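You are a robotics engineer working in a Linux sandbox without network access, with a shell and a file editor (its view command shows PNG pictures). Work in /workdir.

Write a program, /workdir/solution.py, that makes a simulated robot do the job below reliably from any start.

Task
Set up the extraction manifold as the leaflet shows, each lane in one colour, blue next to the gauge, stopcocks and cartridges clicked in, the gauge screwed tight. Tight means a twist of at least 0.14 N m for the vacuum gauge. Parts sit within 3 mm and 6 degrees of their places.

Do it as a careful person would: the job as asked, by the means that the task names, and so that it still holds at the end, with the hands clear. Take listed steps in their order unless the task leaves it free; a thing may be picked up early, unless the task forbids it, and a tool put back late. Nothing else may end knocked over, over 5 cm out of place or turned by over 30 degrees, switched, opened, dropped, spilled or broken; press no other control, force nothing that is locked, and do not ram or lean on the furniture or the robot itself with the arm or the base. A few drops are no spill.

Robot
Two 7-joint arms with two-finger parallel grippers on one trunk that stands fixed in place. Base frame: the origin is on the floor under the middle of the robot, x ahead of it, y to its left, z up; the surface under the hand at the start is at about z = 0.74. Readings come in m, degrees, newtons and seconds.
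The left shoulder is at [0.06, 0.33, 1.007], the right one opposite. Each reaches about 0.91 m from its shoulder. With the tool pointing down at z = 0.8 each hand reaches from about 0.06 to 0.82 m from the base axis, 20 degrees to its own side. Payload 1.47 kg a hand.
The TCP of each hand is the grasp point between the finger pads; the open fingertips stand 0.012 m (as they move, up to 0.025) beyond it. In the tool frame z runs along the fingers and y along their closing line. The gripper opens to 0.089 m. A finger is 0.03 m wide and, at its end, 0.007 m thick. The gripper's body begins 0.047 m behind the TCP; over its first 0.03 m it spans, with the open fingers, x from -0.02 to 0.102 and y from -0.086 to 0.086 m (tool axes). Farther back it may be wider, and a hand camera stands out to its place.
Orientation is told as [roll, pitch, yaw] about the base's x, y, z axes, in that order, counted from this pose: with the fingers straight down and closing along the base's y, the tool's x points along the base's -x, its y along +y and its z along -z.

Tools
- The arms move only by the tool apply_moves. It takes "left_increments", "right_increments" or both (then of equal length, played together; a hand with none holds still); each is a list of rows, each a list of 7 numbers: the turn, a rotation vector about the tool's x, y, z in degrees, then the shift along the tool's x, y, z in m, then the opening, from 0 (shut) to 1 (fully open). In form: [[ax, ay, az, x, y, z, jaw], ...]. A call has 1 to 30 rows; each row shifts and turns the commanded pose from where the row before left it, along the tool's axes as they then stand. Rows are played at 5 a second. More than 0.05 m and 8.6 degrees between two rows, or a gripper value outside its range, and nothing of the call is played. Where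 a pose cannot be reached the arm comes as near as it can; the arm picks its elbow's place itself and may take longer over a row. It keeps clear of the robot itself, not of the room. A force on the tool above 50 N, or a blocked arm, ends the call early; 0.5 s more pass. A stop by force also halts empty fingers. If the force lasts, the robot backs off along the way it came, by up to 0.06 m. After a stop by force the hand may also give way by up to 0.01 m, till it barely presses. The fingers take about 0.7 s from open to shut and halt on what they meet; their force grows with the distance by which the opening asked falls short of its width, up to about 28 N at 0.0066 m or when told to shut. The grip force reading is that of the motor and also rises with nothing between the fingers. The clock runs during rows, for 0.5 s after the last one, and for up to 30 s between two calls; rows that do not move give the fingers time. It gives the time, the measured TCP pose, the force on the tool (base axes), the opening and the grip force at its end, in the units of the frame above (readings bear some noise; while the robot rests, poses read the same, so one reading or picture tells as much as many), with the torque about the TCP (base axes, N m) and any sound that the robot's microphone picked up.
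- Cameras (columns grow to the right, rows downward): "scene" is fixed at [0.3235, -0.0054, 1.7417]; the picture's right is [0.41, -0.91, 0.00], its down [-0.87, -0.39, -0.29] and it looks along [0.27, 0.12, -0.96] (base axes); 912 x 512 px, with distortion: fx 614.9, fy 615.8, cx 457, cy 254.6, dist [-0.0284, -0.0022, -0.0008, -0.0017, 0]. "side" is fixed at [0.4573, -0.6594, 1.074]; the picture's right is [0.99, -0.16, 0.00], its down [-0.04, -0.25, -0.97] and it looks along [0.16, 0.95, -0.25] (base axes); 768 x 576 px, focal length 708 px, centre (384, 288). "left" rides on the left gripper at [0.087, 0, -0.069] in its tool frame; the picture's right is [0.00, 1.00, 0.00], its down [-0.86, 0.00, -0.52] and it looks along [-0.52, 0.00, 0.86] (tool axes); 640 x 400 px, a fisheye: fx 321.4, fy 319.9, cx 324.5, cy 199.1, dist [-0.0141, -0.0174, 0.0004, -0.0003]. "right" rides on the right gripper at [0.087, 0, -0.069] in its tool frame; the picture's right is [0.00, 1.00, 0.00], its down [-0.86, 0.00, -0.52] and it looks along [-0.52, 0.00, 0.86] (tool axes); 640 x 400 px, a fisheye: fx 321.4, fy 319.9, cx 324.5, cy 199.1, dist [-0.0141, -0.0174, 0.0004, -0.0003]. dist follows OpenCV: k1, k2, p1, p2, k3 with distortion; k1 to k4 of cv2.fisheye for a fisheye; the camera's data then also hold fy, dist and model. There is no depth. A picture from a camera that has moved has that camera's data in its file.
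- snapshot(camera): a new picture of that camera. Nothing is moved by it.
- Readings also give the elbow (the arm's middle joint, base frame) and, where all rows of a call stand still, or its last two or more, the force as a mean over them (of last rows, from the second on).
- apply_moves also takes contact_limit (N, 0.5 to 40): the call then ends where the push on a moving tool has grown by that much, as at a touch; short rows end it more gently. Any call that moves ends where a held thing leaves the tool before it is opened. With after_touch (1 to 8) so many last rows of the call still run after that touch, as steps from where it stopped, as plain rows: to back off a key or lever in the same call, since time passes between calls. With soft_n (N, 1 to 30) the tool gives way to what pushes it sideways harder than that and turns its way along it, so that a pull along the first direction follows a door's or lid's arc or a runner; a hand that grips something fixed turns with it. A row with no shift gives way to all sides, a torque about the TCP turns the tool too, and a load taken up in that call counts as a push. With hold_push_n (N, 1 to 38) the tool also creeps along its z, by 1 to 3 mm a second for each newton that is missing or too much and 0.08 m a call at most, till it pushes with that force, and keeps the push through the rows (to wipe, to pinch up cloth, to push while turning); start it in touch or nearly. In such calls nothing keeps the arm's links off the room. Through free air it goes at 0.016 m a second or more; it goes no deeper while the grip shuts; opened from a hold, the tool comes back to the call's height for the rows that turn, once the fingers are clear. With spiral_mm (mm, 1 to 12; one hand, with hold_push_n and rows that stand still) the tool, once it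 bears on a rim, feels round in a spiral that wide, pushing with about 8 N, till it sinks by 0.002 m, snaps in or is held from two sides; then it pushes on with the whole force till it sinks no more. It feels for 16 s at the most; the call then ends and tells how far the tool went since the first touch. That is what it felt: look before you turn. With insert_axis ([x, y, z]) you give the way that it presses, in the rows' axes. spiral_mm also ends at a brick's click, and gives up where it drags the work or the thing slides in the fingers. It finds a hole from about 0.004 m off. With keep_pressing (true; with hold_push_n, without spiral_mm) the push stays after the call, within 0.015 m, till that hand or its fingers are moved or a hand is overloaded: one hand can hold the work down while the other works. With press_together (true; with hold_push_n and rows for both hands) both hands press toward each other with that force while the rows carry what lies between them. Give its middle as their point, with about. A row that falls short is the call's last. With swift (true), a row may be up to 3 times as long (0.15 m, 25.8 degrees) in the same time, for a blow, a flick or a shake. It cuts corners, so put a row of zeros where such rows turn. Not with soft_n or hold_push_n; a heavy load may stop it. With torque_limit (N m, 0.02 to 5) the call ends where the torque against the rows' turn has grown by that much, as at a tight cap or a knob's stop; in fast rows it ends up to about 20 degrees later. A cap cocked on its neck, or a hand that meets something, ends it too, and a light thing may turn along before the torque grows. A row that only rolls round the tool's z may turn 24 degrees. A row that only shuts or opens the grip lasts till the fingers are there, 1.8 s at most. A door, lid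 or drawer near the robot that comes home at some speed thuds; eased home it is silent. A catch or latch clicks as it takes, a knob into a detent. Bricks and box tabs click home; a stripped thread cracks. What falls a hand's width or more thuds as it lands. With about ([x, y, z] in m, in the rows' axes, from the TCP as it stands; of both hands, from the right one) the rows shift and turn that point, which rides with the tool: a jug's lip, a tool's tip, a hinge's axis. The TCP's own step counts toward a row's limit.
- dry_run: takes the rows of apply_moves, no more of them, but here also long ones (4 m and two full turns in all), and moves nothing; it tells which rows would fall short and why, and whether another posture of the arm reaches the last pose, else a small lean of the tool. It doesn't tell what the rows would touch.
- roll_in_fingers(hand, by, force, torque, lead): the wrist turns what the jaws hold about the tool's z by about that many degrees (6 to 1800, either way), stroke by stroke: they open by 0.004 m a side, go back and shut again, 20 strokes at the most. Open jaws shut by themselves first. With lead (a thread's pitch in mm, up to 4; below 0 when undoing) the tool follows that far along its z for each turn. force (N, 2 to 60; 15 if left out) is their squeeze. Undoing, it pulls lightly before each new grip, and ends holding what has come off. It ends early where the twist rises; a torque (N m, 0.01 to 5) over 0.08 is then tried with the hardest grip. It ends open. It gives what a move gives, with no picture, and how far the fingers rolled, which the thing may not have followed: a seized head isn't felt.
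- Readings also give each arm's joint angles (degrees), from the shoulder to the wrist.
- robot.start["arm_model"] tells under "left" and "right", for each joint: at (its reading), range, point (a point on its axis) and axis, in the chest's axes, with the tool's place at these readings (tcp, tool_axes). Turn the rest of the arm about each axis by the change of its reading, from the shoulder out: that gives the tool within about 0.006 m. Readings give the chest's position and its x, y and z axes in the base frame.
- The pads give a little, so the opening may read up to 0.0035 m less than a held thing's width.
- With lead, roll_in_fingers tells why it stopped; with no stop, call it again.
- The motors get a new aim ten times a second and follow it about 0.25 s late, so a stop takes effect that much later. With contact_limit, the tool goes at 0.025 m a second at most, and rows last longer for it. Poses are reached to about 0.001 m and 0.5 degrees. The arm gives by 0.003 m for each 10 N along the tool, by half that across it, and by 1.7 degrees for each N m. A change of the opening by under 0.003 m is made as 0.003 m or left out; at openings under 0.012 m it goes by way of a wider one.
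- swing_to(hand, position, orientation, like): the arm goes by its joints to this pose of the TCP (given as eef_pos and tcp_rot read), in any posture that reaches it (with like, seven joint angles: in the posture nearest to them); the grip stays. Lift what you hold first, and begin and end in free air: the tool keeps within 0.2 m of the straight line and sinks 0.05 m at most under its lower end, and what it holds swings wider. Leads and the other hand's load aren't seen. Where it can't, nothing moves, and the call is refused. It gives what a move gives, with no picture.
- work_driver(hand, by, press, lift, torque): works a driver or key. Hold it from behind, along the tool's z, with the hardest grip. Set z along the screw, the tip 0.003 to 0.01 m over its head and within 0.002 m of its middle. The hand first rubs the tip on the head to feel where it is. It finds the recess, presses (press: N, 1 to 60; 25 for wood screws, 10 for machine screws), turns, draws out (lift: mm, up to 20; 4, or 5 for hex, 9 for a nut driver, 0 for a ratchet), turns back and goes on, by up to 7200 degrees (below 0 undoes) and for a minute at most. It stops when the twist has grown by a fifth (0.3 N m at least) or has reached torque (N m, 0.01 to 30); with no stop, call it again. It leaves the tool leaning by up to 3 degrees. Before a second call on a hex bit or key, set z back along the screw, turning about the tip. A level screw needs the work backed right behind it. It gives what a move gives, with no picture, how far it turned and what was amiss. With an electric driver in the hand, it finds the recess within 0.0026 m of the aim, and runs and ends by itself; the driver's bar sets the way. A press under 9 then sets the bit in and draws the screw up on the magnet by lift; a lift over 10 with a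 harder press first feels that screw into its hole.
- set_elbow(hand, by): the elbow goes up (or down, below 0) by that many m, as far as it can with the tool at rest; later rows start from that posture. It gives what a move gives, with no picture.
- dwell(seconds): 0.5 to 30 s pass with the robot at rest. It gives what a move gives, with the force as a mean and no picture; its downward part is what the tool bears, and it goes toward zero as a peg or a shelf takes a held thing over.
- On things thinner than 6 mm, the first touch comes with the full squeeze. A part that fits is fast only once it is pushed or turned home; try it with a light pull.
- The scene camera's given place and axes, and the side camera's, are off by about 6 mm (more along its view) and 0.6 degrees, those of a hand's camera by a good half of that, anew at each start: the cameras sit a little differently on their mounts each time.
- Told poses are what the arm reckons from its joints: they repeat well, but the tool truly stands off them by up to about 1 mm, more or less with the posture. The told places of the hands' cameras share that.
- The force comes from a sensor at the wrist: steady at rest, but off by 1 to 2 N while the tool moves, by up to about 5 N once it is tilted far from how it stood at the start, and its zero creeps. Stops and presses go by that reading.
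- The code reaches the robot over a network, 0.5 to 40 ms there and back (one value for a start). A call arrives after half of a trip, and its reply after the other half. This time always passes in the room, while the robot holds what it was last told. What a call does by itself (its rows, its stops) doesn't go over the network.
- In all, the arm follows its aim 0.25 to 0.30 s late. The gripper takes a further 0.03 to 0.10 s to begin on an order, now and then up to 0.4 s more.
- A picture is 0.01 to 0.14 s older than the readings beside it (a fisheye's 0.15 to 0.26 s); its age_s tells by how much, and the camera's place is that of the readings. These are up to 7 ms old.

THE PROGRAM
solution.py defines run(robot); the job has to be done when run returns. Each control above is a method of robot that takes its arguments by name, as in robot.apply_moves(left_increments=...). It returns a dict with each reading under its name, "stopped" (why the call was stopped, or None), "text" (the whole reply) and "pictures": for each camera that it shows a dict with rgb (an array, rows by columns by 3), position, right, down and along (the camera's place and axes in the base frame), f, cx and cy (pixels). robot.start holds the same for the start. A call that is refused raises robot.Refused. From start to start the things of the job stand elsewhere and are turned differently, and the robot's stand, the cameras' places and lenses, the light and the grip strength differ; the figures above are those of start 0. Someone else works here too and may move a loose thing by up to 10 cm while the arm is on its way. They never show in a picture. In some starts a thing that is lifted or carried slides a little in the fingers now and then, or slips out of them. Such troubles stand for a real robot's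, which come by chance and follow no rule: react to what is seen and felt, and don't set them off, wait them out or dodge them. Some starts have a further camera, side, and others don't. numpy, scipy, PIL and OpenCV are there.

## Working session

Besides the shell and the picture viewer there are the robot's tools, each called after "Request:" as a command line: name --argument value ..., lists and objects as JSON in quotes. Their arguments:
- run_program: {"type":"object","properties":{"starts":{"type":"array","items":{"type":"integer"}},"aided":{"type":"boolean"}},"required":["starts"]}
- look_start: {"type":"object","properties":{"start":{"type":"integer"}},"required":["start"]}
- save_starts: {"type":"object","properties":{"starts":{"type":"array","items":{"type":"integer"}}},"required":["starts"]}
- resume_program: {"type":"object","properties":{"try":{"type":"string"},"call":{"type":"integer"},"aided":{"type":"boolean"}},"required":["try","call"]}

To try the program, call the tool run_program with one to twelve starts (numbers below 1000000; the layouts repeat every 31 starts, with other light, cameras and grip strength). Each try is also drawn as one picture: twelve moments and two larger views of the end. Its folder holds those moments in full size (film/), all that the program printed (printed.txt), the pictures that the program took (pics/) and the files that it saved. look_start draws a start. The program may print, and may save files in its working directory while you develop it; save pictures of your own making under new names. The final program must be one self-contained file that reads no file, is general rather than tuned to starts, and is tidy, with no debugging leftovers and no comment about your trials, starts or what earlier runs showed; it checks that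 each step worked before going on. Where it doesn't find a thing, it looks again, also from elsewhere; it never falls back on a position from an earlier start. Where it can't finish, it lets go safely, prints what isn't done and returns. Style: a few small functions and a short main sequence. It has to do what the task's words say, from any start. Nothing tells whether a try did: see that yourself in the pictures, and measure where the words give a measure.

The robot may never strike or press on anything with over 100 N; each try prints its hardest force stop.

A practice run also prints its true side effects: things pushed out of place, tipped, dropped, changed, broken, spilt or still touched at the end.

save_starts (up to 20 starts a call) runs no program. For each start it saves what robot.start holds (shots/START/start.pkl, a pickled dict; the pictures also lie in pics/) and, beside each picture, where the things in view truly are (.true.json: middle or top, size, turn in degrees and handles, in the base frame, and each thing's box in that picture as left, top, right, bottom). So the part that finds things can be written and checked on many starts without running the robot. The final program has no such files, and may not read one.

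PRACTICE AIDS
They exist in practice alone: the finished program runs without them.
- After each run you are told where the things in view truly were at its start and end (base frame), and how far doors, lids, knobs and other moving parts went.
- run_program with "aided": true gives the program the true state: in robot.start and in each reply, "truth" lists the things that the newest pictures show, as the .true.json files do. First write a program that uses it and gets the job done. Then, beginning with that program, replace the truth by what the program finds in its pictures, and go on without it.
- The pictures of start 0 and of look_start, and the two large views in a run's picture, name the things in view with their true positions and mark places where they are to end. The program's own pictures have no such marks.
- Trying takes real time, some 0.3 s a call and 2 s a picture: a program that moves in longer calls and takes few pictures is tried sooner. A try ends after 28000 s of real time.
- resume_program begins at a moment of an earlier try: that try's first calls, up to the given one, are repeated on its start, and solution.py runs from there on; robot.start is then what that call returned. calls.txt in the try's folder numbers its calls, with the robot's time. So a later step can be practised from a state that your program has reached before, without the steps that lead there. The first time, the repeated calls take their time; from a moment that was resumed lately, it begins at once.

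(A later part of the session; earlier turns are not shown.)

Request:
run_program --starts '[1,5,9,13,23,27]' --aided true

```text
start 1: the program ran to its end; ended at 49 s after 34 calls; force stops 0; side effects: none; picture: runs/008_start1/film.png
truly, at the start (base frame, m): manifold tank middle [0.703, 0.178, 0.795], turned -75.0 degrees; tube rack middle [0.468, 0.127, 0.778], turned 15.0 degrees; manifold lid middle [0.481, 0.324, 0.768], turned -179.0 degrees; red collection tube middle [0.705, -0.074, 0.78], turned 92.0 degrees; yellow collection tube middle [0.613, -0.077, 0.78], turned 92.0 degrees; green collection tube middle [0.751, -0.072, 0.78], turned 92.0 degrees; blue collection tube middle [0.659, -0.075, 0.78], turned 92.0 degrees; red stopcock middle [0.653, 0.005, 0.77], turned -88.0 degrees; red cartridge middle [0.658, -0.035, 0.781], turned 92.0 degrees; yellow stopcock middle [0.745, 0.007, 0.77], turned -88.0 degrees; yellow cartridge middle [0.704, -0.034, 0.781], turned 92.0 degrees; green stopcock middle [0.699, 0.006, 0.77], turned -88.0 degrees; green cartridge middle [0.56, -0.139, 0.748], turned 143.0 degrees; blue stopcock middle [0.593, 0.033, 0.746], turned -122.0 degrees; blue cartridge middle [0.718, -0.128, 0.748], turned -2.0 degrees; vacuum gauge middle [0.562, -0.038, 0.78], turned -88.0 degrees
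truly, at the end (base frame, m): manifold tank middle [0.703, 0.178, 0.795], turned -75.0 degrees; tube rack middle [0.468, 0.127, 0.778], turned 15.0 degrees; manifold lid middle [0.481, 0.324, 0.768], turned -179.0 degrees; red collection tube middle [0.705, -0.074, 0.78], turned 92.0 degrees; yellow collection tube middle [0.613, -0.077, 0.78], turned 92.0 degrees; green collection tube middle [0.751, -0.072, 0.78], turned 92.0 degrees; blue collection tube middle [0.659, -0.075, 0.78], turned 92.0 degrees; red stopcock middle [0.653, 0.005, 0.77], turned -88.0 degrees; red cartridge middle [0.658, -0.035, 0.781], turned 92.0 degrees; yellow stopcock middle [0.745, 0.007, 0.77], turned -88.0 degrees; yellow cartridge middle [0.704, -0.034, 0.781], turned 92.0 degrees; green stopcock middle [0.699, 0.006, 0.77], turned -88.0 degrees; green cartridge middle [0.56, -0.139, 0.748], turned 143.0 degrees; blue stopcock middle [0.593, 0.033, 0.746], turned -122.0 degrees; blue cartridge middle [0.718, -0.128, 0.748], turned -2.0 degrees; vacuum gauge middle [0.562, -0.038, 0.78], turned -88.0 degrees
None l clock 2.9 [-0.1 -0.2 -0.1] [-0.1 -0.2 -0.1] dq [ 2. -0. -2.  0. -0. -0.  0.] 
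None r clock 5.8 [-0.6 -0.6 -0.6] [-0.6 -0.6 -0.6] dq [ 0.  0. -1. -0.  0.  0.  0.] 
rack0 l clock 8.2 [-0.2 -0.7  0.1] [0.  0.1 0.1] dq [-17.   0.  18.  -0.  -1.   0.   0.] 
rack1 l clock 12.0 [0.2 0.3 0. ] [0.2 0.3 0. ] dq [-15.   0.  15.  -0.  -0.  -0.   0.] 
rack2 l clock 15.9 [ 0.1  0.4 -0.1] [ 0.1  0.4 -0.1] dq [-13.   0.  13.   0.  -1.  -0.   1.] 
tank0 l clock 22.9 [-0.2 -0.  -0.1] [-0.3  0.1 -0.2] dq [-2.  0.  2.  0. -1.  0.  1.] 
tank1 l clock 27.5 [ 0.   0.2 -0.1] [ 0.1 -0.1 -0.3] dq [ 1.  0. -1. -0.  0.  0. -0.] 
lid l clock 30.6 [0.2 0.3 0.3] [0.2 0.3 0.3] dq [-0.  0.  0. -0.  0.  0. -0.] 
None l clock 34.6 [ 0.9 -0.7  0.2] [ 0.9 -0.7  0.2] dq [ 1. -0. -0.  0. -0. -0.  0.] 
tray0 r clock 37.4 [0.3 0.6 0.4] [ 0.2 -0.1  0.3] dq [ 1.  0. -1. -0.  0. -0. -0.] 
tray1 r clock 40.1 [-0.7  0.   0.9] [ 0.3  0.  -0.7] dq [-0.  0.  0.  0. -1. -0.  0.] 
tray2 r clock 42.8 [-0.1 -0.6 -0.1] [ 0.  -0.4  0.2] dq [ 0. -0. -0.  0. -0. -0.  0.] 
tray3 r clock 47.9 [0.4 0.6 0.6] [0.3 0.4 0.2] dq [-0.  0.  1.  0. -1. -0.  0.] 
real 84.8722071647644

start 5: the program ran to its end; ended at 48 s after 34 calls; force stops 0; side effects: none; picture: runs/008_start5/film.png
truly, at the start (base frame, m): manifold tank middle [0.702, 0.178, 0.795], turned -74.0 degrees; tube rack middle [0.504, 0.232, 0.778], turned 131.0 degrees; manifold lid middle [0.516, 0.417, 0.768], turned 8.0 degrees; red collection tube middle [0.68, -0.075, 0.78], turned 93.0 degrees; yellow collection tube middle [0.588, -0.08, 0.78], turned 93.0 degrees; green collection tube middle [0.725, -0.072, 0.78], turned 93.0 degrees; blue collection tube middle [0.634, -0.077, 0.78], turned 93.0 degrees; red stopcock middle [0.625, 0.002, 0.77], turned -87.0 degrees; red cartridge middle [0.631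, -0.037, 0.781], turned 93.0 degrees; yellow stopcock middle [0.717, 0.008, 0.77], turned -87.0 degrees; yellow cartridge middle [0.677, -0.035, 0.781], turned 93.0 degrees; green stopcock middle [0.671, 0.005, 0.77], turned -87.0 degrees; green cartridge middle [0.584, -0.141, 0.748], turned -153.0 degrees; blue stopcock middle [0.579, 0.0, 0.77], turned -87.0 degrees; blue cartridge middle [0.806, -0.078, 0.748], turned -23.0 degrees; vacuum gauge middle [0.535, -0.043, 0.78], turned -87.0 degrees
truly, at the end (base frame, m): manifold tank middle [0.702, 0.178, 0.795], turned -74.0 degrees; tube rack middle [0.504, 0.232, 0.778], turned 131.0 degrees; manifold lid middle [0.516, 0.417, 0.768], turned 8.0 degrees; red collection tube middle [0.68, -0.075, 0.78], turned 93.0 degrees; yellow collection tube middle [0.588, -0.08, 0.78], turned 93.0 degrees; green collection tube middle [0.725, -0.072, 0.78], turned 93.0 degrees; blue collection tube middle [0.634, -0.077, 0.78], turned 93.0 degrees; red stopcock middle [0.625, 0.002, 0.77], turned -87.0 degrees; red cartridge middle [0.631, -0.037, 0.781], turned 93.0 degrees; yellow stopcock middle [0.717, 0.008, 0.77], turned -87.0 degrees; yellow cartridge middle [0.677, -0.035, 0.781], turned 93.0 degrees; green stopcock middle [0.671, 0.005, 0.77], turned -87.0 degrees; green cartridge middle [0.584, -0.141, 0.748], turned -153.0 degrees; blue stopcock middle [0.579, 0.0, 0.77], turned -87.0 degrees; blue cartridge middle [0.806, -0.078, 0.748], turned -23.0 degrees; vacuum gauge middle [0.535, -0.043, 0.78], turned -87.0 degrees
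None l clock 2.9 [-0.1  0.2 -0.3] [-0.1  0.2 -0.3] dq [ 1.  0. -1. -0. -0.  0.  0.] 
None r clock 6.3 [ 0.  -0.1 -0.2] [ 0.  -0.1 -0.2] dq [ 1.  0. -1. -0. -0. -0.  0.] 
rack0 l clock 8.4 [0.2 0.3 0. ] [ 0.6 -0.2 -0.1] dq [-2.  0.  2. -0. -0.  0.  0.] 
rack1 l clock 12.2 [-0.1  0.3 -0.1] [-0.1  0.3 -0.1] dq [-1.  0.  1. -0. -0.  0. -0.] 
rack2 l clock 16.0 [-0.1  0.5 -0.2] [-0.1  0.5 -0.2] dq [ 0. -0. -0.  0.  0. -0. -0.] 
tank0 l clock 22.9 [ 0.3  0.2 -0.5] [ 0.3  0.2 -0.3] dq [-2.  0.  3. -0. -1.  0.  1.] 
tank1 l clock 27.6 [-0.1 -0.   0. ] [-0.1 -0.2  0.2] dq [ 5. -0. -5.  0.  1. -0. -0.] 
lid l clock 29.8 [-0.4  0.1  0.3] [-0.3  0.2  0.4] dq [ 1. -0. -1. -0. -0.  0.  0.] 
None l clock 32.8 [ 0.7 -1.   0.1] [ 0.7 -1.   0.1] dq [ 1. -0. -1.  0. -0. -0.  0.] 
tray0 r clock 35.5 [-0.7  0.4 -0.1] [ 0.1 -0.2  0. ] dq [-4.  0.  4. -0. -1.  0.  1.] 
tray1 r clock 38.2 [-0.1 -0.2  0.3] [-0.1 -0.2  0.3] dq [-1. -0.  1.  0. -1.  0.  1.] 
tray2 r clock 41.5 [0.  0.8 0. ] [0.  0.9 0. ] dq [ 0.  0. -0. -0.  0.  0.  0.] 
tray3 r clock 47.3 [-0.3  0.  -0.2] [-0.1 -0.4  0.3] dq [ 0. -0. -0.  0.  0. -0.  0.] 
real 87.75124859809875

start 9: the program ran to its end; ended at 46 s after 34 calls; force stops 0; side effects: none; picture: runs/008_start9/film.png
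truly, at the start (base frame, m): manifold tank middle [0.723, 0.246, 0.795], turned -97.0 degrees; tube rack middle [0.477, 0.224, 0.778], turned -148.0 degrees; manifold lid middle [0.548, 0.456, 0.768], turned -100.0 degrees; red collection tube middle [0.688, -0.035, 0.78], turned 90.0 degrees; yellow collection tube middle [0.596, -0.035, 0.78], turned 90.0 degrees; green collection tube middle [0.734, -0.035, 0.78], turned 90.0 degrees; blue collection tube middle [0.642, -0.035, 0.78], turned 90.0 degrees; red stopcock middle [0.695, -0.124, 0.751], turned -112.0 degrees; red cartridge middle [0.665, -0.126, 0.748], turned -120.0 degrees; yellow stopcock middle [0.775, 0.062, 0.745], turned 27.0 degrees; yellow cartridge middle [0.688, 0.005, 0.781], turned 90.0 degrees; green stopcock middle [0.684, 0.045, 0.77], turned -90.0 degrees; green cartridge middle [0.575, -0.103, 0.748], turned 106.0 degrees; blue stopcock middle [0.592, 0.045, 0.77], turned -90.0 degrees; blue cartridge middle [0.872, -0.101, 0.748], turned 152.0 degrees; vacuum gauge middle [0.546, 0.005, 0.78], turned -90.0 degrees
truly, at the end (base frame, m): manifold tank middle [0.723, 0.246, 0.795], turned -97.0 degrees; tube rack middle [0.477, 0.224, 0.778], turned -148.0 degrees; manifold lid middle [0.548, 0.456, 0.768], turned -100.0 degrees; red collection tube middle [0.688, -0.035, 0.78], turned 90.0 degrees; yellow collection tube middle [0.596, -0.035, 0.78], turned 90.0 degrees; green collection tube middle [0.734, -0.035, 0.78], turned 90.0 degrees; blue collection tube middle [0.642, -0.035, 0.78], turned 90.0 degrees; red stopcock middle [0.695, -0.124, 0.751], turned -112.0 degrees; red cartridge middle [0.665, -0.126, 0.748], turned -120.0 degrees; yellow stopcock middle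 [0.775, 0.062, 0.745], turned 27.0 degrees; yellow cartridge middle [0.688, 0.005, 0.781], turned 90.0 degrees; green stopcock middle [0.684, 0.045, 0.77], turned -90.0 degrees; green cartridge middle [0.575, -0.103, 0.748], turned 106.0 degrees; blue stopcock middle [0.592, 0.045, 0.77], turned -90.0 degrees; blue cartridge middle [0.872, -0.101, 0.748], turned 152.0 degrees; vacuum gauge middle [0.546, 0.005, 0.78], turned -90.0 degrees
None l clock 3.3 [-0.1  0.5  0. ] [-0.1  0.5  0. ] dq [ 1.  0. -1. -0. -0.  0.  0.] 
None r clock 6.2 [-0.1 -0.6 -0.2] [-0.1 -0.6 -0.2] dq [ 1.  0. -1.  0. -0. -0.  0.] 
rack0 l clock 8.5 [-0.7 -0.4  0.1] [ 0.1 -0.3  0. ] dq [-10.  -0.  10.   0.   0.  -0.  -1.] 
rack1 l clock 12.4 [0. 0. 0.] [-0.1  0.   0. ] dq [-13.   0.  12.  -0.   1.   0.  -1.] 
rack2 l clock 16.4 [0.1 0.  0.1] [ 0.2 -0.1  0.1] dq [-15.   0.  15.  -0.   1.   0.  -1.] 
tank0 l clock 23.4 [ 0.8 -0.2 -0.2] [ 0.7 -0.1  0.1] dq [-2.  0.  3. -0. -2.  0.  1.] 
tank1 l clock 28.2 [-0.1 -0.4  0.4] [ 0.  -0.4  0.2] dq [ 3.  0. -3. -0.  0.  0. -0.] 
lid l clock 30.4 [-0.2  0.2 -0.3] [-0.2  0.3 -0.2] dq [ 0.  0. -0. -0. -0.  0. -0.] 
None l clock 32.8 [-0.7  0.2  0.3] [-0.7  0.2  0.3] dq [ 0. -0. -0.  0.  0. -0.  0.] 
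tray0 r clock 35.5 [0.1 0.4 0. ] [0.2 0.3 0. ] dq [-3.  0.  3. -1. -1.  1.  1.] 
tray1 r clock 37.7 [-0.2  0.2  0. ] [-0.2  0.1 -0.1] dq [ 0. -0.  0.  0. -0. -0.  0.] 
tray2 r clock 39.9 [-0.3 -0.6  0. ] [-0.3 -0.2  0. ] dq [ 0. -0. -0.  0.  0. -0. -0.] 
tray3 r clock 45.0 [0.1 0.  0.2] [-0.2 -0.3 -0.4] dq [-0. -0.  0.  0. -0. -0.  0.] 
real 80.3023579120636

start 13: the program ran to its end; ended at 46 s after 34 calls; force stops 0; side effects: none; picture: runs/008_start13/film.png
truly, at the start (base frame, m): manifold tank middle [0.663, 0.177, 0.795], turned -90.0 degrees; tube rack middle [0.479, 0.17, 0.778], turned -163.0 degrees; manifold lid middle [0.568, 0.426, 0.768], turned 53.0 degrees; red collection tube middle [0.688, -0.085, 0.78], turned 90.0 degrees; yellow collection tube middle [0.596, -0.085, 0.78], turned 90.0 degrees; green collection tube middle [0.734, -0.085, 0.78], turned 90.0 degrees; blue collection tube middle [0.642, -0.085, 0.78], turned 90.0 degrees; red stopcock middle [0.638, -0.005, 0.77], turned -90.0 degrees; red cartridge middle [0.567, -0.157, 0.748], turned -25.0 degrees; yellow stopcock middle [0.729, 0.028, 0.745], turned -73.0 degrees; yellow cartridge middle [0.705, -0.163, 0.748], turned -160.0 degrees; green stopcock middle [0.684, -0.005, 0.77], turned -90.0 degrees; green cartridge middle [0.596, -0.045, 0.781], turned 90.0 degrees; blue stopcock middle [0.627, 0.023, 0.748], turned 89.0 degrees; blue cartridge middle [0.774, -0.115, 0.748], turned 153.0 degrees; vacuum gauge middle [0.546, -0.045, 0.78], turned -90.0 degrees
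truly, at the end (base frame, m): manifold tank middle [0.663, 0.177, 0.795], turned -90.0 degrees; tube rack middle [0.479, 0.17, 0.778], turned -163.0 degrees; manifold lid middle [0.568, 0.426, 0.768], turned 53.0 degrees; red collection tube middle [0.688, -0.085, 0.78], turned 90.0 degrees; yellow collection tube middle [0.596, -0.085, 0.78], turned 90.0 degrees; green collection tube middle [0.734, -0.085, 0.78], turned 90.0 degrees; blue collection tube middle [0.642, -0.085, 0.78], turned 90.0 degrees; red stopcock middle [0.638, -0.005, 0.77], turned -90.0 degrees; red cartridge middle [0.567, -0.157, 0.748], turned -25.0 degrees; yellow stopcock middle [0.729, 0.028, 0.745], turned -73.0 degrees; yellow cartridge middle [0.705, -0.163, 0.748], turned -160.0 degrees; green stopcock middle [0.684, -0.005, 0.77], turned -90.0 degrees; green cartridge middle [0.596, -0.045, 0.781], turned 90.0 degrees; blue stopcock middle [0.627, 0.023, 0.748], turned 89.0 degrees; blue cartridge middle [0.774, -0.115, 0.748], turned 153.0 degrees; vacuum gauge middle [0.546, -0.045, 0.78], turned -90.0 degrees
None l clock 3.4 [-0.3  0.7 -0.6] [-0.3  0.7 -0.6] dq [ 1.  0. -1. -0.  0. -0.  0.] 
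None r clock 6.7 [ 0.  -0.2 -0.2] [ 0.  -0.2 -0.2] dq [ 0.  0. -0. -0. -0.  0.  0.] 
rack0 l clock 9.0 [ 0.2 -0.4  0. ] [ 0.1 -0.3  0. ] dq [-14.   0.  14.  -0.  -0.   0.   0.] 
rack1 l clock 12.8 [ 0.2 -0.1  0. ] [ 0.2 -0.1  0. ] dq [-13.   0.  13.  -0.   0.   0.  -0.] 
rack2 l clock 16.6 [0.2 0.3 0. ] [0.2 0.3 0. ] dq [-12.  -0.  12.   0.  -0.  -0.   0.] 
tank0 l clock 23.6 [ 0.5  0.2 -0.1] [0.4 0.3 0. ] dq [ 0.  0. -0. -0.  0.  0. -0.] 
tank1 l clock 28.3 [-0.3 -0.6  0.2] [-0.3 -0.5  0.1] dq [ 7.  0. -7. -0.  0.  0.  0.] 
lid l clock 30.4 [-0.3  0.5  0.2] [-0.1  0.3  0.2] dq [ 1. -0. -1. -0. -0.  0. -0.] 
None l clock 33.4 [ 1.6 -1.2 -0.7] [ 1.6 -1.2 -0.7] dq [ 0.  0. -0.  0.  0. -0.  0.] 
tray0 r clock 36.0 [-0.   0.6  0.2] [-0.1  0.2 -0.2] dq [-6.  0.  6. -0. -1.  1.  1.] 
tray1 r clock 38.0 [-0.1  0.1  0. ] [-0.2  0.1 -0.2] dq [-1. -0.  1.  0. -1. -0.  1.] 
tray2 r clock 39.9 [ 0.1 -0.6  0.1] [-0.1 -0.2  0. ] dq [-0.  0.  0.  0. -0. -0.  0.] 
tray3 r clock 44.9 [-0.5  0.4  0.1] [-0.4  0.2  0.2] dq [ 0. -0. -0.  1.  0. -1.  0.] 
real 79.82980465888977

start 23: the program ran to its end; ended at 47 s after 34 calls; force stops 0; side effects: none; picture: runs/008_start23/film.png
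truly, at the start (base frame, m): manifold tank middle [0.705, 0.155, 0.795], turned 88.0 degrees; tube rack middle [0.484, 0.101, 0.778], turned -119.0 degrees; manifold lid middle [0.514, 0.34, 0.768], turned 50.0 degrees; red collection tube middle [0.627, -0.186, 0.78], turned 70.0 degrees; yellow collection tube middle [0.541, -0.155, 0.78], turned 70.0 degrees; green collection tube middle [0.671, -0.202, 0.78], turned 70.0 degrees; blue collection tube middle [0.584, -0.171, 0.78], turned 70.0 degrees; red stopcock middle [0.647, -0.067, 0.748], turned -121.0 degrees; red cartridge middle [0.598, -0.133, 0.781], turned 70.0 degrees; yellow stopcock middle [0.727, -0.136, 0.75], turned -11.0 degrees; yellow cartridge middle [0.641, -0.148, 0.781], turned 70.0 degrees; green stopcock middle [0.679, -0.081, 0.745], turned -126.0 degrees; green cartridge middle [0.554, -0.117, 0.781], turned 70.0 degrees; blue stopcock middle [0.617, 0.003, 0.745], turned -177.0 degrees; blue cartridge middle [0.834, -0.146, 0.748], turned -81.0 degrees; vacuum gauge middle [0.507, -0.1, 0.78], turned -110.0 degrees
truly, at the end (base frame, m): manifold tank middle [0.705, 0.155, 0.795], turned 88.0 degrees; tube rack middle [0.484, 0.101, 0.778], turned -119.0 degrees; manifold lid middle [0.514, 0.34, 0.768], turned 50.0 degrees; red collection tube middle [0.627, -0.186, 0.78], turned 70.0 degrees; yellow collection tube middle [0.541, -0.155, 0.78], turned 70.0 degrees; green collection tube middle [0.671, -0.202, 0.78], turned 70.0 degrees; blue collection tube middle [0.584, -0.171, 0.78], turned 70.0 degrees; red stopcock middle [0.647, -0.067, 0.748], turned -121.0 degrees; red cartridge middle [0.598, -0.133, 0.781], turned 70.0 degrees; yellow stopcock middle [0.727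, -0.136, 0.75], turned -11.0 degrees; yellow cartridge middle [0.641, -0.148, 0.781], turned 70.0 degrees; green stopcock middle [0.679, -0.081, 0.745], turned -126.0 degrees; green cartridge middle [0.554, -0.117, 0.781], turned 70.0 degrees; blue stopcock middle [0.617, 0.003, 0.745], turned -177.0 degrees; blue cartridge middle [0.834, -0.146, 0.748], turned -81.0 degrees; vacuum gauge middle [0.507, -0.1, 0.78], turned -110.0 degrees
None l clock 2.8 [-0.2  0.1 -0.1] [-0.2  0.1 -0.1] dq [ 1.  0. -1. -0. -0.  0.  0.] 
None r clock 6.0 [ 0.4 -0.7 -0.6] [ 0.4 -0.7 -0.6] dq [ 2.  0. -2. -0. -0.  0.  1.] 
rack0 l clock 9.0 [ 0.4  0.9 -0.2] [-0.3  0.  -0.4] dq [-1. -0.  2.  0. -0. -0. -0.] 
rack1 l clock 13.6 [ 0.   0.5 -0.5] [ 0.   0.6 -0.3] dq [ 3. -0. -3.  0.  0. -0. -0.] 
rack2 l clock 17.3 [ 0.   0.6 -0.1] [0.  0.5 0. ] dq [ 0. -0. -0.  0. -0. -0.  0.] 
tank0 l clock 24.3 [ 0.2 -0.2 -0.1] [ 0.2 -0.2  0.1] dq [-1.  0.  2. -0. -1. -0.  0.] 
tank1 l clock 28.9 [ 0.1  0.  -0.3] [ 0.2 -0.1 -0.3] dq [ 1.  0. -1. -0.  0.  0. -0.] 
lid l clock 31.2 [-0.5  0.7  0.3] [0.1 0.5 0.1] dq [ 0. -0. -0.  0. -0. -0. -0.] 
None l clock 33.8 [-0.3  0.1  0.2] [-0.3  0.1  0.2] dq [ 1. -0. -0.  0. -0. -0. -0.] 
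tray0 r clock 37.1 [ 0.2 -0.4 -0.4] [ 0.2 -0.4 -0.3] dq [-1.  0.  1.  0.  0. -0. -0.] 
tray1 r clock 39.0 [-0.2 -0.4 -0.5] [ 0.2 -0.5  0.5] dq [-2. -0.  2.  0. -1.  0.  1.] 
tray2 r clock 41.6 [-0.5 -0.3  0.4] [0.  0.7 0.4] dq [ 1. -0. -1. -0. -0.  0.  0.] 
tray3 r clock 46.6 [ 0.4  0.2 -0.3] [ 0.2  0.  -0.1] dq [-2.  0.  2. -0. -1.  0.  1.] 
real 83.30278182029724

start 27: the program ran to its end; ended at 49 s after 34 calls; force stops 0; side effects: none; picture: runs/008_start27/film.png
truly, at the start (base frame, m): manifold tank middle [0.72, 0.185, 0.795], turned -92.0 degrees; tube rack middle [0.453, 0.083, 0.778], turned 23.0 degrees; manifold lid middle [0.581, 0.356, 0.768], turned 75.0 degrees; red collection tube middle [0.735, -0.127, 0.78], turned 96.0 degrees; yellow collection tube middle [0.643, -0.137, 0.78], turned 96.0 degrees; green collection tube middle [0.78, -0.122, 0.78], turned 96.0 degrees; blue collection tube middle [0.689, -0.132, 0.78], turned 96.0 degrees; red stopcock middle [0.676, -0.053, 0.77], turned -84.0 degrees; red cartridge middle [0.684, -0.093, 0.781], turned 96.0 degrees; yellow stopcock middle [0.826, 0.078, 0.745], turned -90.0 degrees; yellow cartridge middle [0.73, -0.088, 0.781], turned 96.0 degrees; green stopcock middle [0.722, -0.048, 0.77], turned -84.0 degrees; green cartridge middle [0.639, -0.098, 0.781], turned 96.0 degrees; blue stopcock middle [0.64, 0.079, 0.745], turned 2.0 degrees; blue cartridge middle [0.776, -0.083, 0.781], turned 96.0 degrees; vacuum gauge middle [0.589, -0.103, 0.78], turned -84.0 degrees
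truly, at the end (base frame, m): manifold tank middle [0.72, 0.185, 0.795], turned -92.0 degrees; tube rack middle [0.453, 0.083, 0.778], turned 23.0 degrees; manifold lid middle [0.581, 0.356, 0.768], turned 75.0 degrees; red collection tube middle [0.735, -0.127, 0.78], turned 96.0 degrees; yellow collection tube middle [0.643, -0.137, 0.78], turned 96.0 degrees; green collection tube middle [0.78, -0.122, 0.78], turned 96.0 degrees; blue collection tube middle [0.689, -0.132, 0.78], turned 96.0 degrees; red stopcock middle [0.676, -0.053, 0.77], turned -84.0 degrees; red cartridge middle [0.684, -0.093, 0.781], turned 96.0 degrees; yellow stopcock middle [0.826, 0.078, 0.745], turned -90.0 degrees; yellow cartridge middle [0.73, -0.088, 0.781], turned 96.0 degrees; green stopcock middle [0.722, -0.048, 0.77], turned -84.0 degrees; green cartridge middle [0.639, -0.098, 0.781], turned 96.0 degrees; blue stopcock middle [0.64, 0.079, 0.745], turned 2.0 degrees; blue cartridge middle [0.776, -0.083, 0.781], turned 96.0 degrees; vacuum gauge middle [0.589, -0.103, 0.78], turned -84.0 degrees
None l clock 3.0 [-0.1  0.8  0. ] [-0.1  0.8  0. ] dq [ 1.  0. -1. -0. -0.  0.  0.] 
None r clock 5.9 [-0.2 -0.7  0.2] [-0.2 -0.7  0.2] dq [ 1.  0. -1. -0. -0.  0.  0.] 
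rack0 l clock 8.4 [-0.2 -0.8 -0.2] [ 0.  -0.2 -0.1] dq [-2. -0.  2. -0. -0. -0.  0.] 
rack1 l clock 12.3 [ 0.1  0.1 -0.4] [ 0.1  0.1 -0.3] dq [ 0.  0. -0. -0.  0.  0. -0.] 
rack2 l clock 16.1 [ 0.3  0.1 -0.2] [ 0.3  0.  -0.2] dq [ 2.  0. -2. -0.  0.  0. -0.] 
tank0 l clock 23.1 [ 0.   0.1 -0.5] [ 0.   0.1 -0.3] dq [-2.  0.  3. -0. -2.  0.  1.] 
tank1 l clock 27.8 [ 0.2 -0.1  0.2] [ 0.3 -0.3  0.3] dq [ 3.  0. -3. -0.  1.  0. -0.] 
lid l clock 30.6 [ 0.1 -0.9  0.2] [ 0.1  0.3 -0.1] dq [ 1. -0. -1.  0. -0. -0.  0.] 
None l clock 34.0 [-0.6  0.2  0.2] [-0.6  0.2  0.2] dq [ 1. -0. -1.  0. -0. -0.  0.] 
tray0 r clock 37.1 [-0.3 -0.9  0.5] [-0.3  0.2 -0.4] dq [-5. -0.  5.  0. -1. -0.  1.] 
tray1 r clock 39.9 [ 0.3 -0.8  0. ] [ 0.4  0.2 -0.3] dq [-0.  0.  1.  0. -0. -0.  0.] 
tray2 r clock 42.5 [0.  0.5 0.2] [ 0.2 -0.4  0.3] dq [-1.  0.  1. -0. -0.  0.  0.] 
tray3 r clock 48.3 [0.  0.2 0. ] [-0.2  0.  -0.1] dq [-1.  0.  2. -1. -2.  1.  1.] 
real 82.67174911499023
```

```bash
cd /workdir; ls -l --time-style=full-iso runs | cut -c30-; grep -H "real\|noik\|refused" runs/*/printed.txt | grep -v "^runs/00[3-7]"; cat runs/008*/printed.txt
```

```text
 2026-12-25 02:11:10.559321166 +0000 003_start0
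 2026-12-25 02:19:50.499343096 +0000 004_start0
 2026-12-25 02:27:11.359361691 +0000 005_start0
 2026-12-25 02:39:41.059393312 +0000 006_start0
 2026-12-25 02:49:43.363418716 +0000 007_start0
 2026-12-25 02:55:16.511432768 +0000 008_start1
 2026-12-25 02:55:57.423434493 +0000 008_start13
 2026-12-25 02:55:17.527432811 +0000 008_start23
 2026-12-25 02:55:55.923434430 +0000 008_start27
 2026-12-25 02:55:17.371432804 +0000 008_start5
 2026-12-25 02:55:16.687432775 +0000 008_start9
runs/008_start1/printed.txt:real 84.8722071647644
runs/008_start13/printed.txt:real 79.82980465888977
runs/008_start23/printed.txt:real 83.30278182029724
runs/008_start27/printed.txt:real 82.67174911499023
runs/008_start5/printed.txt:real 87.75124859809875
runs/008_start9/printed.txt:real 80.3023579120636
None l clock 2.9 [-0.1 -0.2 -0.1] [-0.1 -0.2 -0.1] dq [ 2. -0. -2.  0. -0. -0.  0.] 
None r clock 5.8 [-0.6 -0.6 -0.6] [-0.6 -0.6 -0.6] dq [ 0.  0. -1. -0.  0.  0.  0.] 
rack0 l clock 8.2 [-0.2 -0.7  0.1] [0.  0.1 0.1] dq [-17.   0.  18.  -0.  -1.   0.   0.] 
rack1 l clock 12.0 [0.2 0.3 0. ] [0.2 0.3 0. ] dq [-15.   0.  15.  -0.  -0.  -0.   0.] 
rack2 l clock 15.9 [ 0.1  0.4 -0.1] [ 0.1  0.4 -0.1] dq [-13.   0.  13.   0.  -1.  -0.   1.] 
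tank0 l clock 22.9 [-0.2 -0.  -0.1] [-0.3  0.1 -0.2] dq [-2.  0.  2.  0. -1.  0.  1.] 
tank1 l clock 27.5 [ 0.   0.2 -0.1] [ 0.1 -0.1 -0.3] dq [ 1.  0. -1. -0.  0.  0. -0.] 
lid l clock 30.6 [0.2 0.3 0.3] [0.2 0.3 0.3] dq [-0.  0.  0. -0.  0.  0. -0.] 
None l clock 34.6 [ 0.9 -0.7  0.2] [ 0.9 -0.7  0.2] dq [ 1. -0. -0.  0. -0. -0.  0.] 
tray0 r clock 37.4 [0.3 0.6 0.4] [ 0.2 -0.1  0.3] dq [ 1.  0. -1. -0.  0. -0. -0.] 
tray1 r clock 40.1 [-0.7  0.   0.9] [ 0.3  0.  -0.7] dq [-0.  0.  0.  0. -1. -0.  0.] 
tray2 r clock 42.8 [-0.1 -0.6 -0.1] [ 0.  -0.4  0.2] dq [ 0. -0. -0.  0. -0. -0.  0.] 
tray3 r clock 47.9 [0.4 0.6 0.6] [0.3 0.4 0.2] dq [-0.  0.  1.  0. -1. -0.  0.] 
real 84.8722071647644
None l clock 3.4 [-0.3  0.7 -0.6] [-0.3  0.7 -0.6] dq [ 1.  0. -1. -0.  0. -0.  0.] 
None r clock 6.7 [ 0.  -0.2 -0.2] [ 0.  -0.2 -0.2] dq [ 0.  0. -0. -0. -0.  0.  0.] 
rack0 l clock 9.0 [ 0.2 -0.4  0. ] [ 0.1 -0.3  0. ] dq [-14.   0.  14.  -0.  -0.   0.   0.] 
rack1 l clock 12.8 [ 0.2 -0.1  0. ] [ 0.2 -0.1  0. ] dq [-13.   0.  13.  -0.   0.   0.  -0.] 
rack2 l clock 16.6 [0.2 0.3 0. ] [0.2 0.3 0. ] dq [-12.  -0.  12.   0.  -0.  -0.   0.] 
tank0 l clock 23.6 [ 0.5  0.2 -0.1] [0.4 0.3 0. ] dq [ 0.  0. -0. -0.  0.  0. -0.] 
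tank1 l clock 28.3 [-0.3 -0.6  0.2] [-0.3 -0.5  0.1] dq [ 7.  0. -7. -0.  0.  0.  0.] 
lid l clock 30.4 [-0.3  0.5  0.2] [-0.1  0.3  0.2] dq [ 1. -0. -1. -0. -0.  0. -0.] 
None l clock 33.4 [ 1.6 -1.2 -0.7] [ 1.6 -1.2 -0.7] dq [ 0.  0. -0.  0.  0. -0.  0.] 
tray0 r clock 36.0 [-0.   0.6  0.2] [-0.1  0.2 -0.2] dq [-6.  0.  6. -0. -1.  1.  1.] 
tray1 r clock 38.0 [-0.1  0.1  0. ] [-0.2  0.1 -0.2] dq [-1. -0.  1.  0. -1. -0.  1.] 
tray2 r clock 39.9 [ 0.1 -0.6  0.1] [-0.1 -0.2  0. ] dq [-0.  0.  0.  0. -0. -0.  0.] 
tray3 r clock 44.9 [-0.5  0.4  0.1] [-0.4  0.2  0.2] dq [ 0. -0. -0.  1.  0. -1.  0.] 
real 79.82980465888977
None l clock 2.8 [-0.2  0.1 -0.1] [-0.2  0.1 -0.1] dq [ 1.  0. -1. -0. -0.  0.  0.] 
None r clock 6.0 [ 0.4 -0.7 -0.6] [ 0.4 -0.7 -0.6] dq [ 2.  0. -2. -0. -0.  0.  1.] 
rack0 l clock 9.0 [ 0.4  0.9 -0.2] [-0.3  0.  -0.4] dq [-1. -0.  2.  0. -0. -0. -0.] 
rack1 l clock 13.6 [ 0.   0.5 -0.5] [ 0.   0.6 -0.3] dq [ 3. -0. -3.  0.  0. -0. -0.] 
rack2 l clock 17.3 [ 0.   0.6 -0.1] [0.  0.5 0. ] dq [ 0. -0. -0.  0. -0. -0.  0.] 
tank0 l clock 24.3 [ 0.2 -0.2 -0.1] [ 0.2 -0.2  0.1] dq [-1.  0.  2. -0. -1. -0.  0.] 
tank1 l clock 28.9 [ 0.1  0.  -0.3] [ 0.2 -0.1 -0.3] dq [ 1.  0. -1. -0.  0.  0. -0.] 
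lid l clock 31.2 [-0.5  0.7  0.3] [0.1 0.5 0.1] dq [ 0. -0. -0.  0. -0. -0. -0.] 
None l clock 33.8 [-0.3  0.1  0.2] [-0.3  0.1  0.2] dq [ 1. -0. -0.  0. -0. -0. -0.] 
tray0 r clock 37.1 [ 0.2 -0.4 -0.4] [ 0.2 -0.4 -0.3] dq [-1.  0.  1.  0.  0. -0. -0.] 
tray1 r clock 39.0 [-0.2 -0.4 -0.5] [ 0.2 -0.5  0.5] dq [-2. -0.  2.  0. -1.  0.  1.] 
tray2 r clock 41.6 [-0.5 -0.3  0.4] [0.  0.7 0.4] dq [ 1. -0. -1. -0. -0.  0.  0.] 
tray3 r clock 46.6 [ 0.4  0.2 -0.3] [ 0.2  0.  -0.1] dq [-2.  0.  2. -0. -1.  0.  1.] 
real 83.30278182029724
None l clock 3.0 [-0.1  0.8  0. ] [-0.1  0.8  0. ] dq [ 1.  0. -1. -0. -0.  0.  0.] 
None r clock 5.9 [-0.2 -0.7  0.2] [-0.2 -0.7  0.2] dq [ 1.  0. -1. -0. -0.  0.  0.] 
rack0 l clock 8.4 [-0.2 -0.8 -0.2] [ 0.  -0.2 -0.1] dq [-2. -0.  2. -0. -0. -0.  0.] 
rack1 l clock 12.3 [ 0.1  0.1 -0.4] [ 0.1  0.1 -0.3] dq [ 0.  0. -0. -0.  0.  0. -0.] 
rack2 l clock 16.1 [ 0.3  0.1 -0.2] [ 0.3  0.  -0.2] dq [ 2.  0. -2. -0.  0.  0. -0.] 
tank0 l clock 23.1 [ 0.   0.1 -0.5] [ 0.   0.1 -0.3] dq [-2.  0.  3. -0. -2.  0.  1.] 
tank1 l clock 27.8 [ 0.2 -0.1  0.2] [ 0.3 -0.3  0.3] dq [ 3.  0. -3. -0.  1.  0. -0.] 
lid l clock 30.6 [ 0.1 -0.9  0.2] [ 0.1  0.3 -0.1] dq [ 1. -0. -1.  0. -0. -0.  0.] 
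None l clock 34.0 [-0.6  0.2  0.2] [-0.6  0.2  0.2] dq [ 1. -0. -1.  0. -0. -0.  0.] 
tray0 r clock 37.1 [-0.3 -0.9  0.5] [-0.3  0.2 -0.4] dq [-5. -0.  5.  0. -1. -0.  1.] 
tray1 r clock 39.9 [ 0.3 -0.8  0. ] [ 0.4  0.2 -0.3] dq [-0.  0.  1.  0. -0. -0.  0.] 
tray2 r clock 42.5 [0.  0.5 0.2] [ 0.2 -0.4  0.3] dq [-1.  0.  1. -0. -0.  0.  0.] 
tray3 r clock 48.3 [0.  0.2 0. ] [-0.2  0.  -0.1] dq [-1.  0.  2. -1. -2.  1.  1.] 
real 82.67174911499023
None l clock 2.9 [-0.1  0.2 -0.3] [-0.1  0.2 -0.3] dq [ 1.  0. -1. -0. -0.  0.  0.] 
None r clock 6.3 [ 0.  -0.1 -0.2] [ 0.  -0.1 -0.2] dq [ 1.  0. -1. -0. -0. -0.  0.] 
rack0 l clock 8.4 [0.2 0.3 0. ] [ 0.6 -0.2 -0.1] dq [-2.  0.  2. -0. -0.  0.  0.] 
rack1 l clock 12.2 [-0.1  0.3 -0.1] [-0.1  0.3 -0.1] dq [-1.  0.  1. -0. -0.  0. -0.] 
rack2 l clock 16.0 [-0.1  0.5 -0.2] [-0.1  0.5 -0.2] dq [ 0. -0. -0.  0.  0. -0. -0.] 
tank0 l clock 22.9 [ 0.3  0.2 -0.5] [ 0.3  0.2 -0.3] dq [-2.  0.  3. -0. -1.  0.  1.] 
tank1 l clock 27.6 [-0.1 -0.   0. ] [-0.1 -0.2  0.2] dq [ 5. -0. -5.  0.  1. -0. -0.] 
lid l clock 29.8 [-0.4  0.1  0.3] [-0.3  0.2  0.4] dq [ 1. -0. -1. -0. -0.  0.  0.] 
None l clock 32.8 [ 0.7 -1.   0.1] [ 0.7 -1.   0.1] dq [ 1. -0. -1.  0. -0. -0.  0.] 
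tray0 r clock 35.5 [-0.7  0.4 -0.1] [ 0.1 -0.2  0. ] dq [-4.  0.  4. -0. -1.  0.  1.] 
tray1 r clock 38.2 [-0.1 -0.2  0.3] [-0.1 -0.2  0.3] dq [-1. -0.  1.  0. -1.  0.  1.] 
tray2 r clock 41.5 [0.  0.8 0. ] [0.  0.9 0. ] dq [ 0.  0. -0. -0.  0.  0.  0.] 
tray3 r clock 47.3 [-0.3  0.  -0.2] [-0.1 -0.4  0.3] dq [ 0. -0. -0.  0.  0. -0.  0.] 
real 87.75124859809875
None l clock 3.3 [-0.1  0.5  0. ] [-0.1  0.5  0. ] dq [ 1.  0. -1. -0. -0.  0.  0.] 
None r clock 6.2 [-0.1 -0.6 -0.2] [-0.1 -0.6 -0.2] dq [ 1.  0. -1.  0. -0. -0.  0.] 
rack0 l clock 8.5 [-0.7 -0.4  0.1] [ 0.1 -0.3  0. ] dq [-10.  -0.  10.   0.   0.  -0.  -1.] 
rack1 l clock 12.4 [0. 0. 0.] [-0.1  0.   0. ] dq [-13.   0.  12.  -0.   1.   0.  -1.] 
rack2 l clock 16.4 [0.1 0.  0.1] [ 0.2 -0.1  0.1] dq [-15.   0.  15.  -0.   1.   0.  -1.] 
tank0 l clock 23.4 [ 0.8 -0.2 -0.2] [ 0.7 -0.1  0.1] dq [-2.  0.  3. -0. -2.  0.  1.] 
tank1 l clock 28.2 [-0.1 -0.4  0.4] [ 0.  -0.4  0.2] dq [ 3.  0. -3. -0.  0.  0. -0.] 
lid l clock 30.4 [-0.2  0.2 -0.3] [-0.2  0.3 -0.2] dq [ 0.  0. -0. -0. -0.  0. -0.] 
None l clock 32.8 [-0.7  0.2  0.3] [-0.7  0.2  0.3] dq [ 0. -0. -0.  0.  0. -0.  0.] 
tray0 r clock 35.5 [0.1 0.4 0. ] [0.2 0.3 0. ] dq [-3.  0.  3. -1. -1.  1.  1.] 
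tray1 r clock 37.7 [-0.2  0.2  0. ] [-0.2  0.1 -0.1] dq [ 0. -0.  0.  0. -0. -0.  0.] 
tray2 r clock 39.9 [-0.3 -0.6  0. ] [-0.3 -0.2  0. ] dq [ 0. -0. -0.  0.  0. -0. -0.] 
tray3 r clock 45.0 [0.1 0.  0.2] [-0.2 -0.3 -0.4] dq [-0. -0.  0.  0. -0. -0.  0.] 
real 80.3023579120636
```

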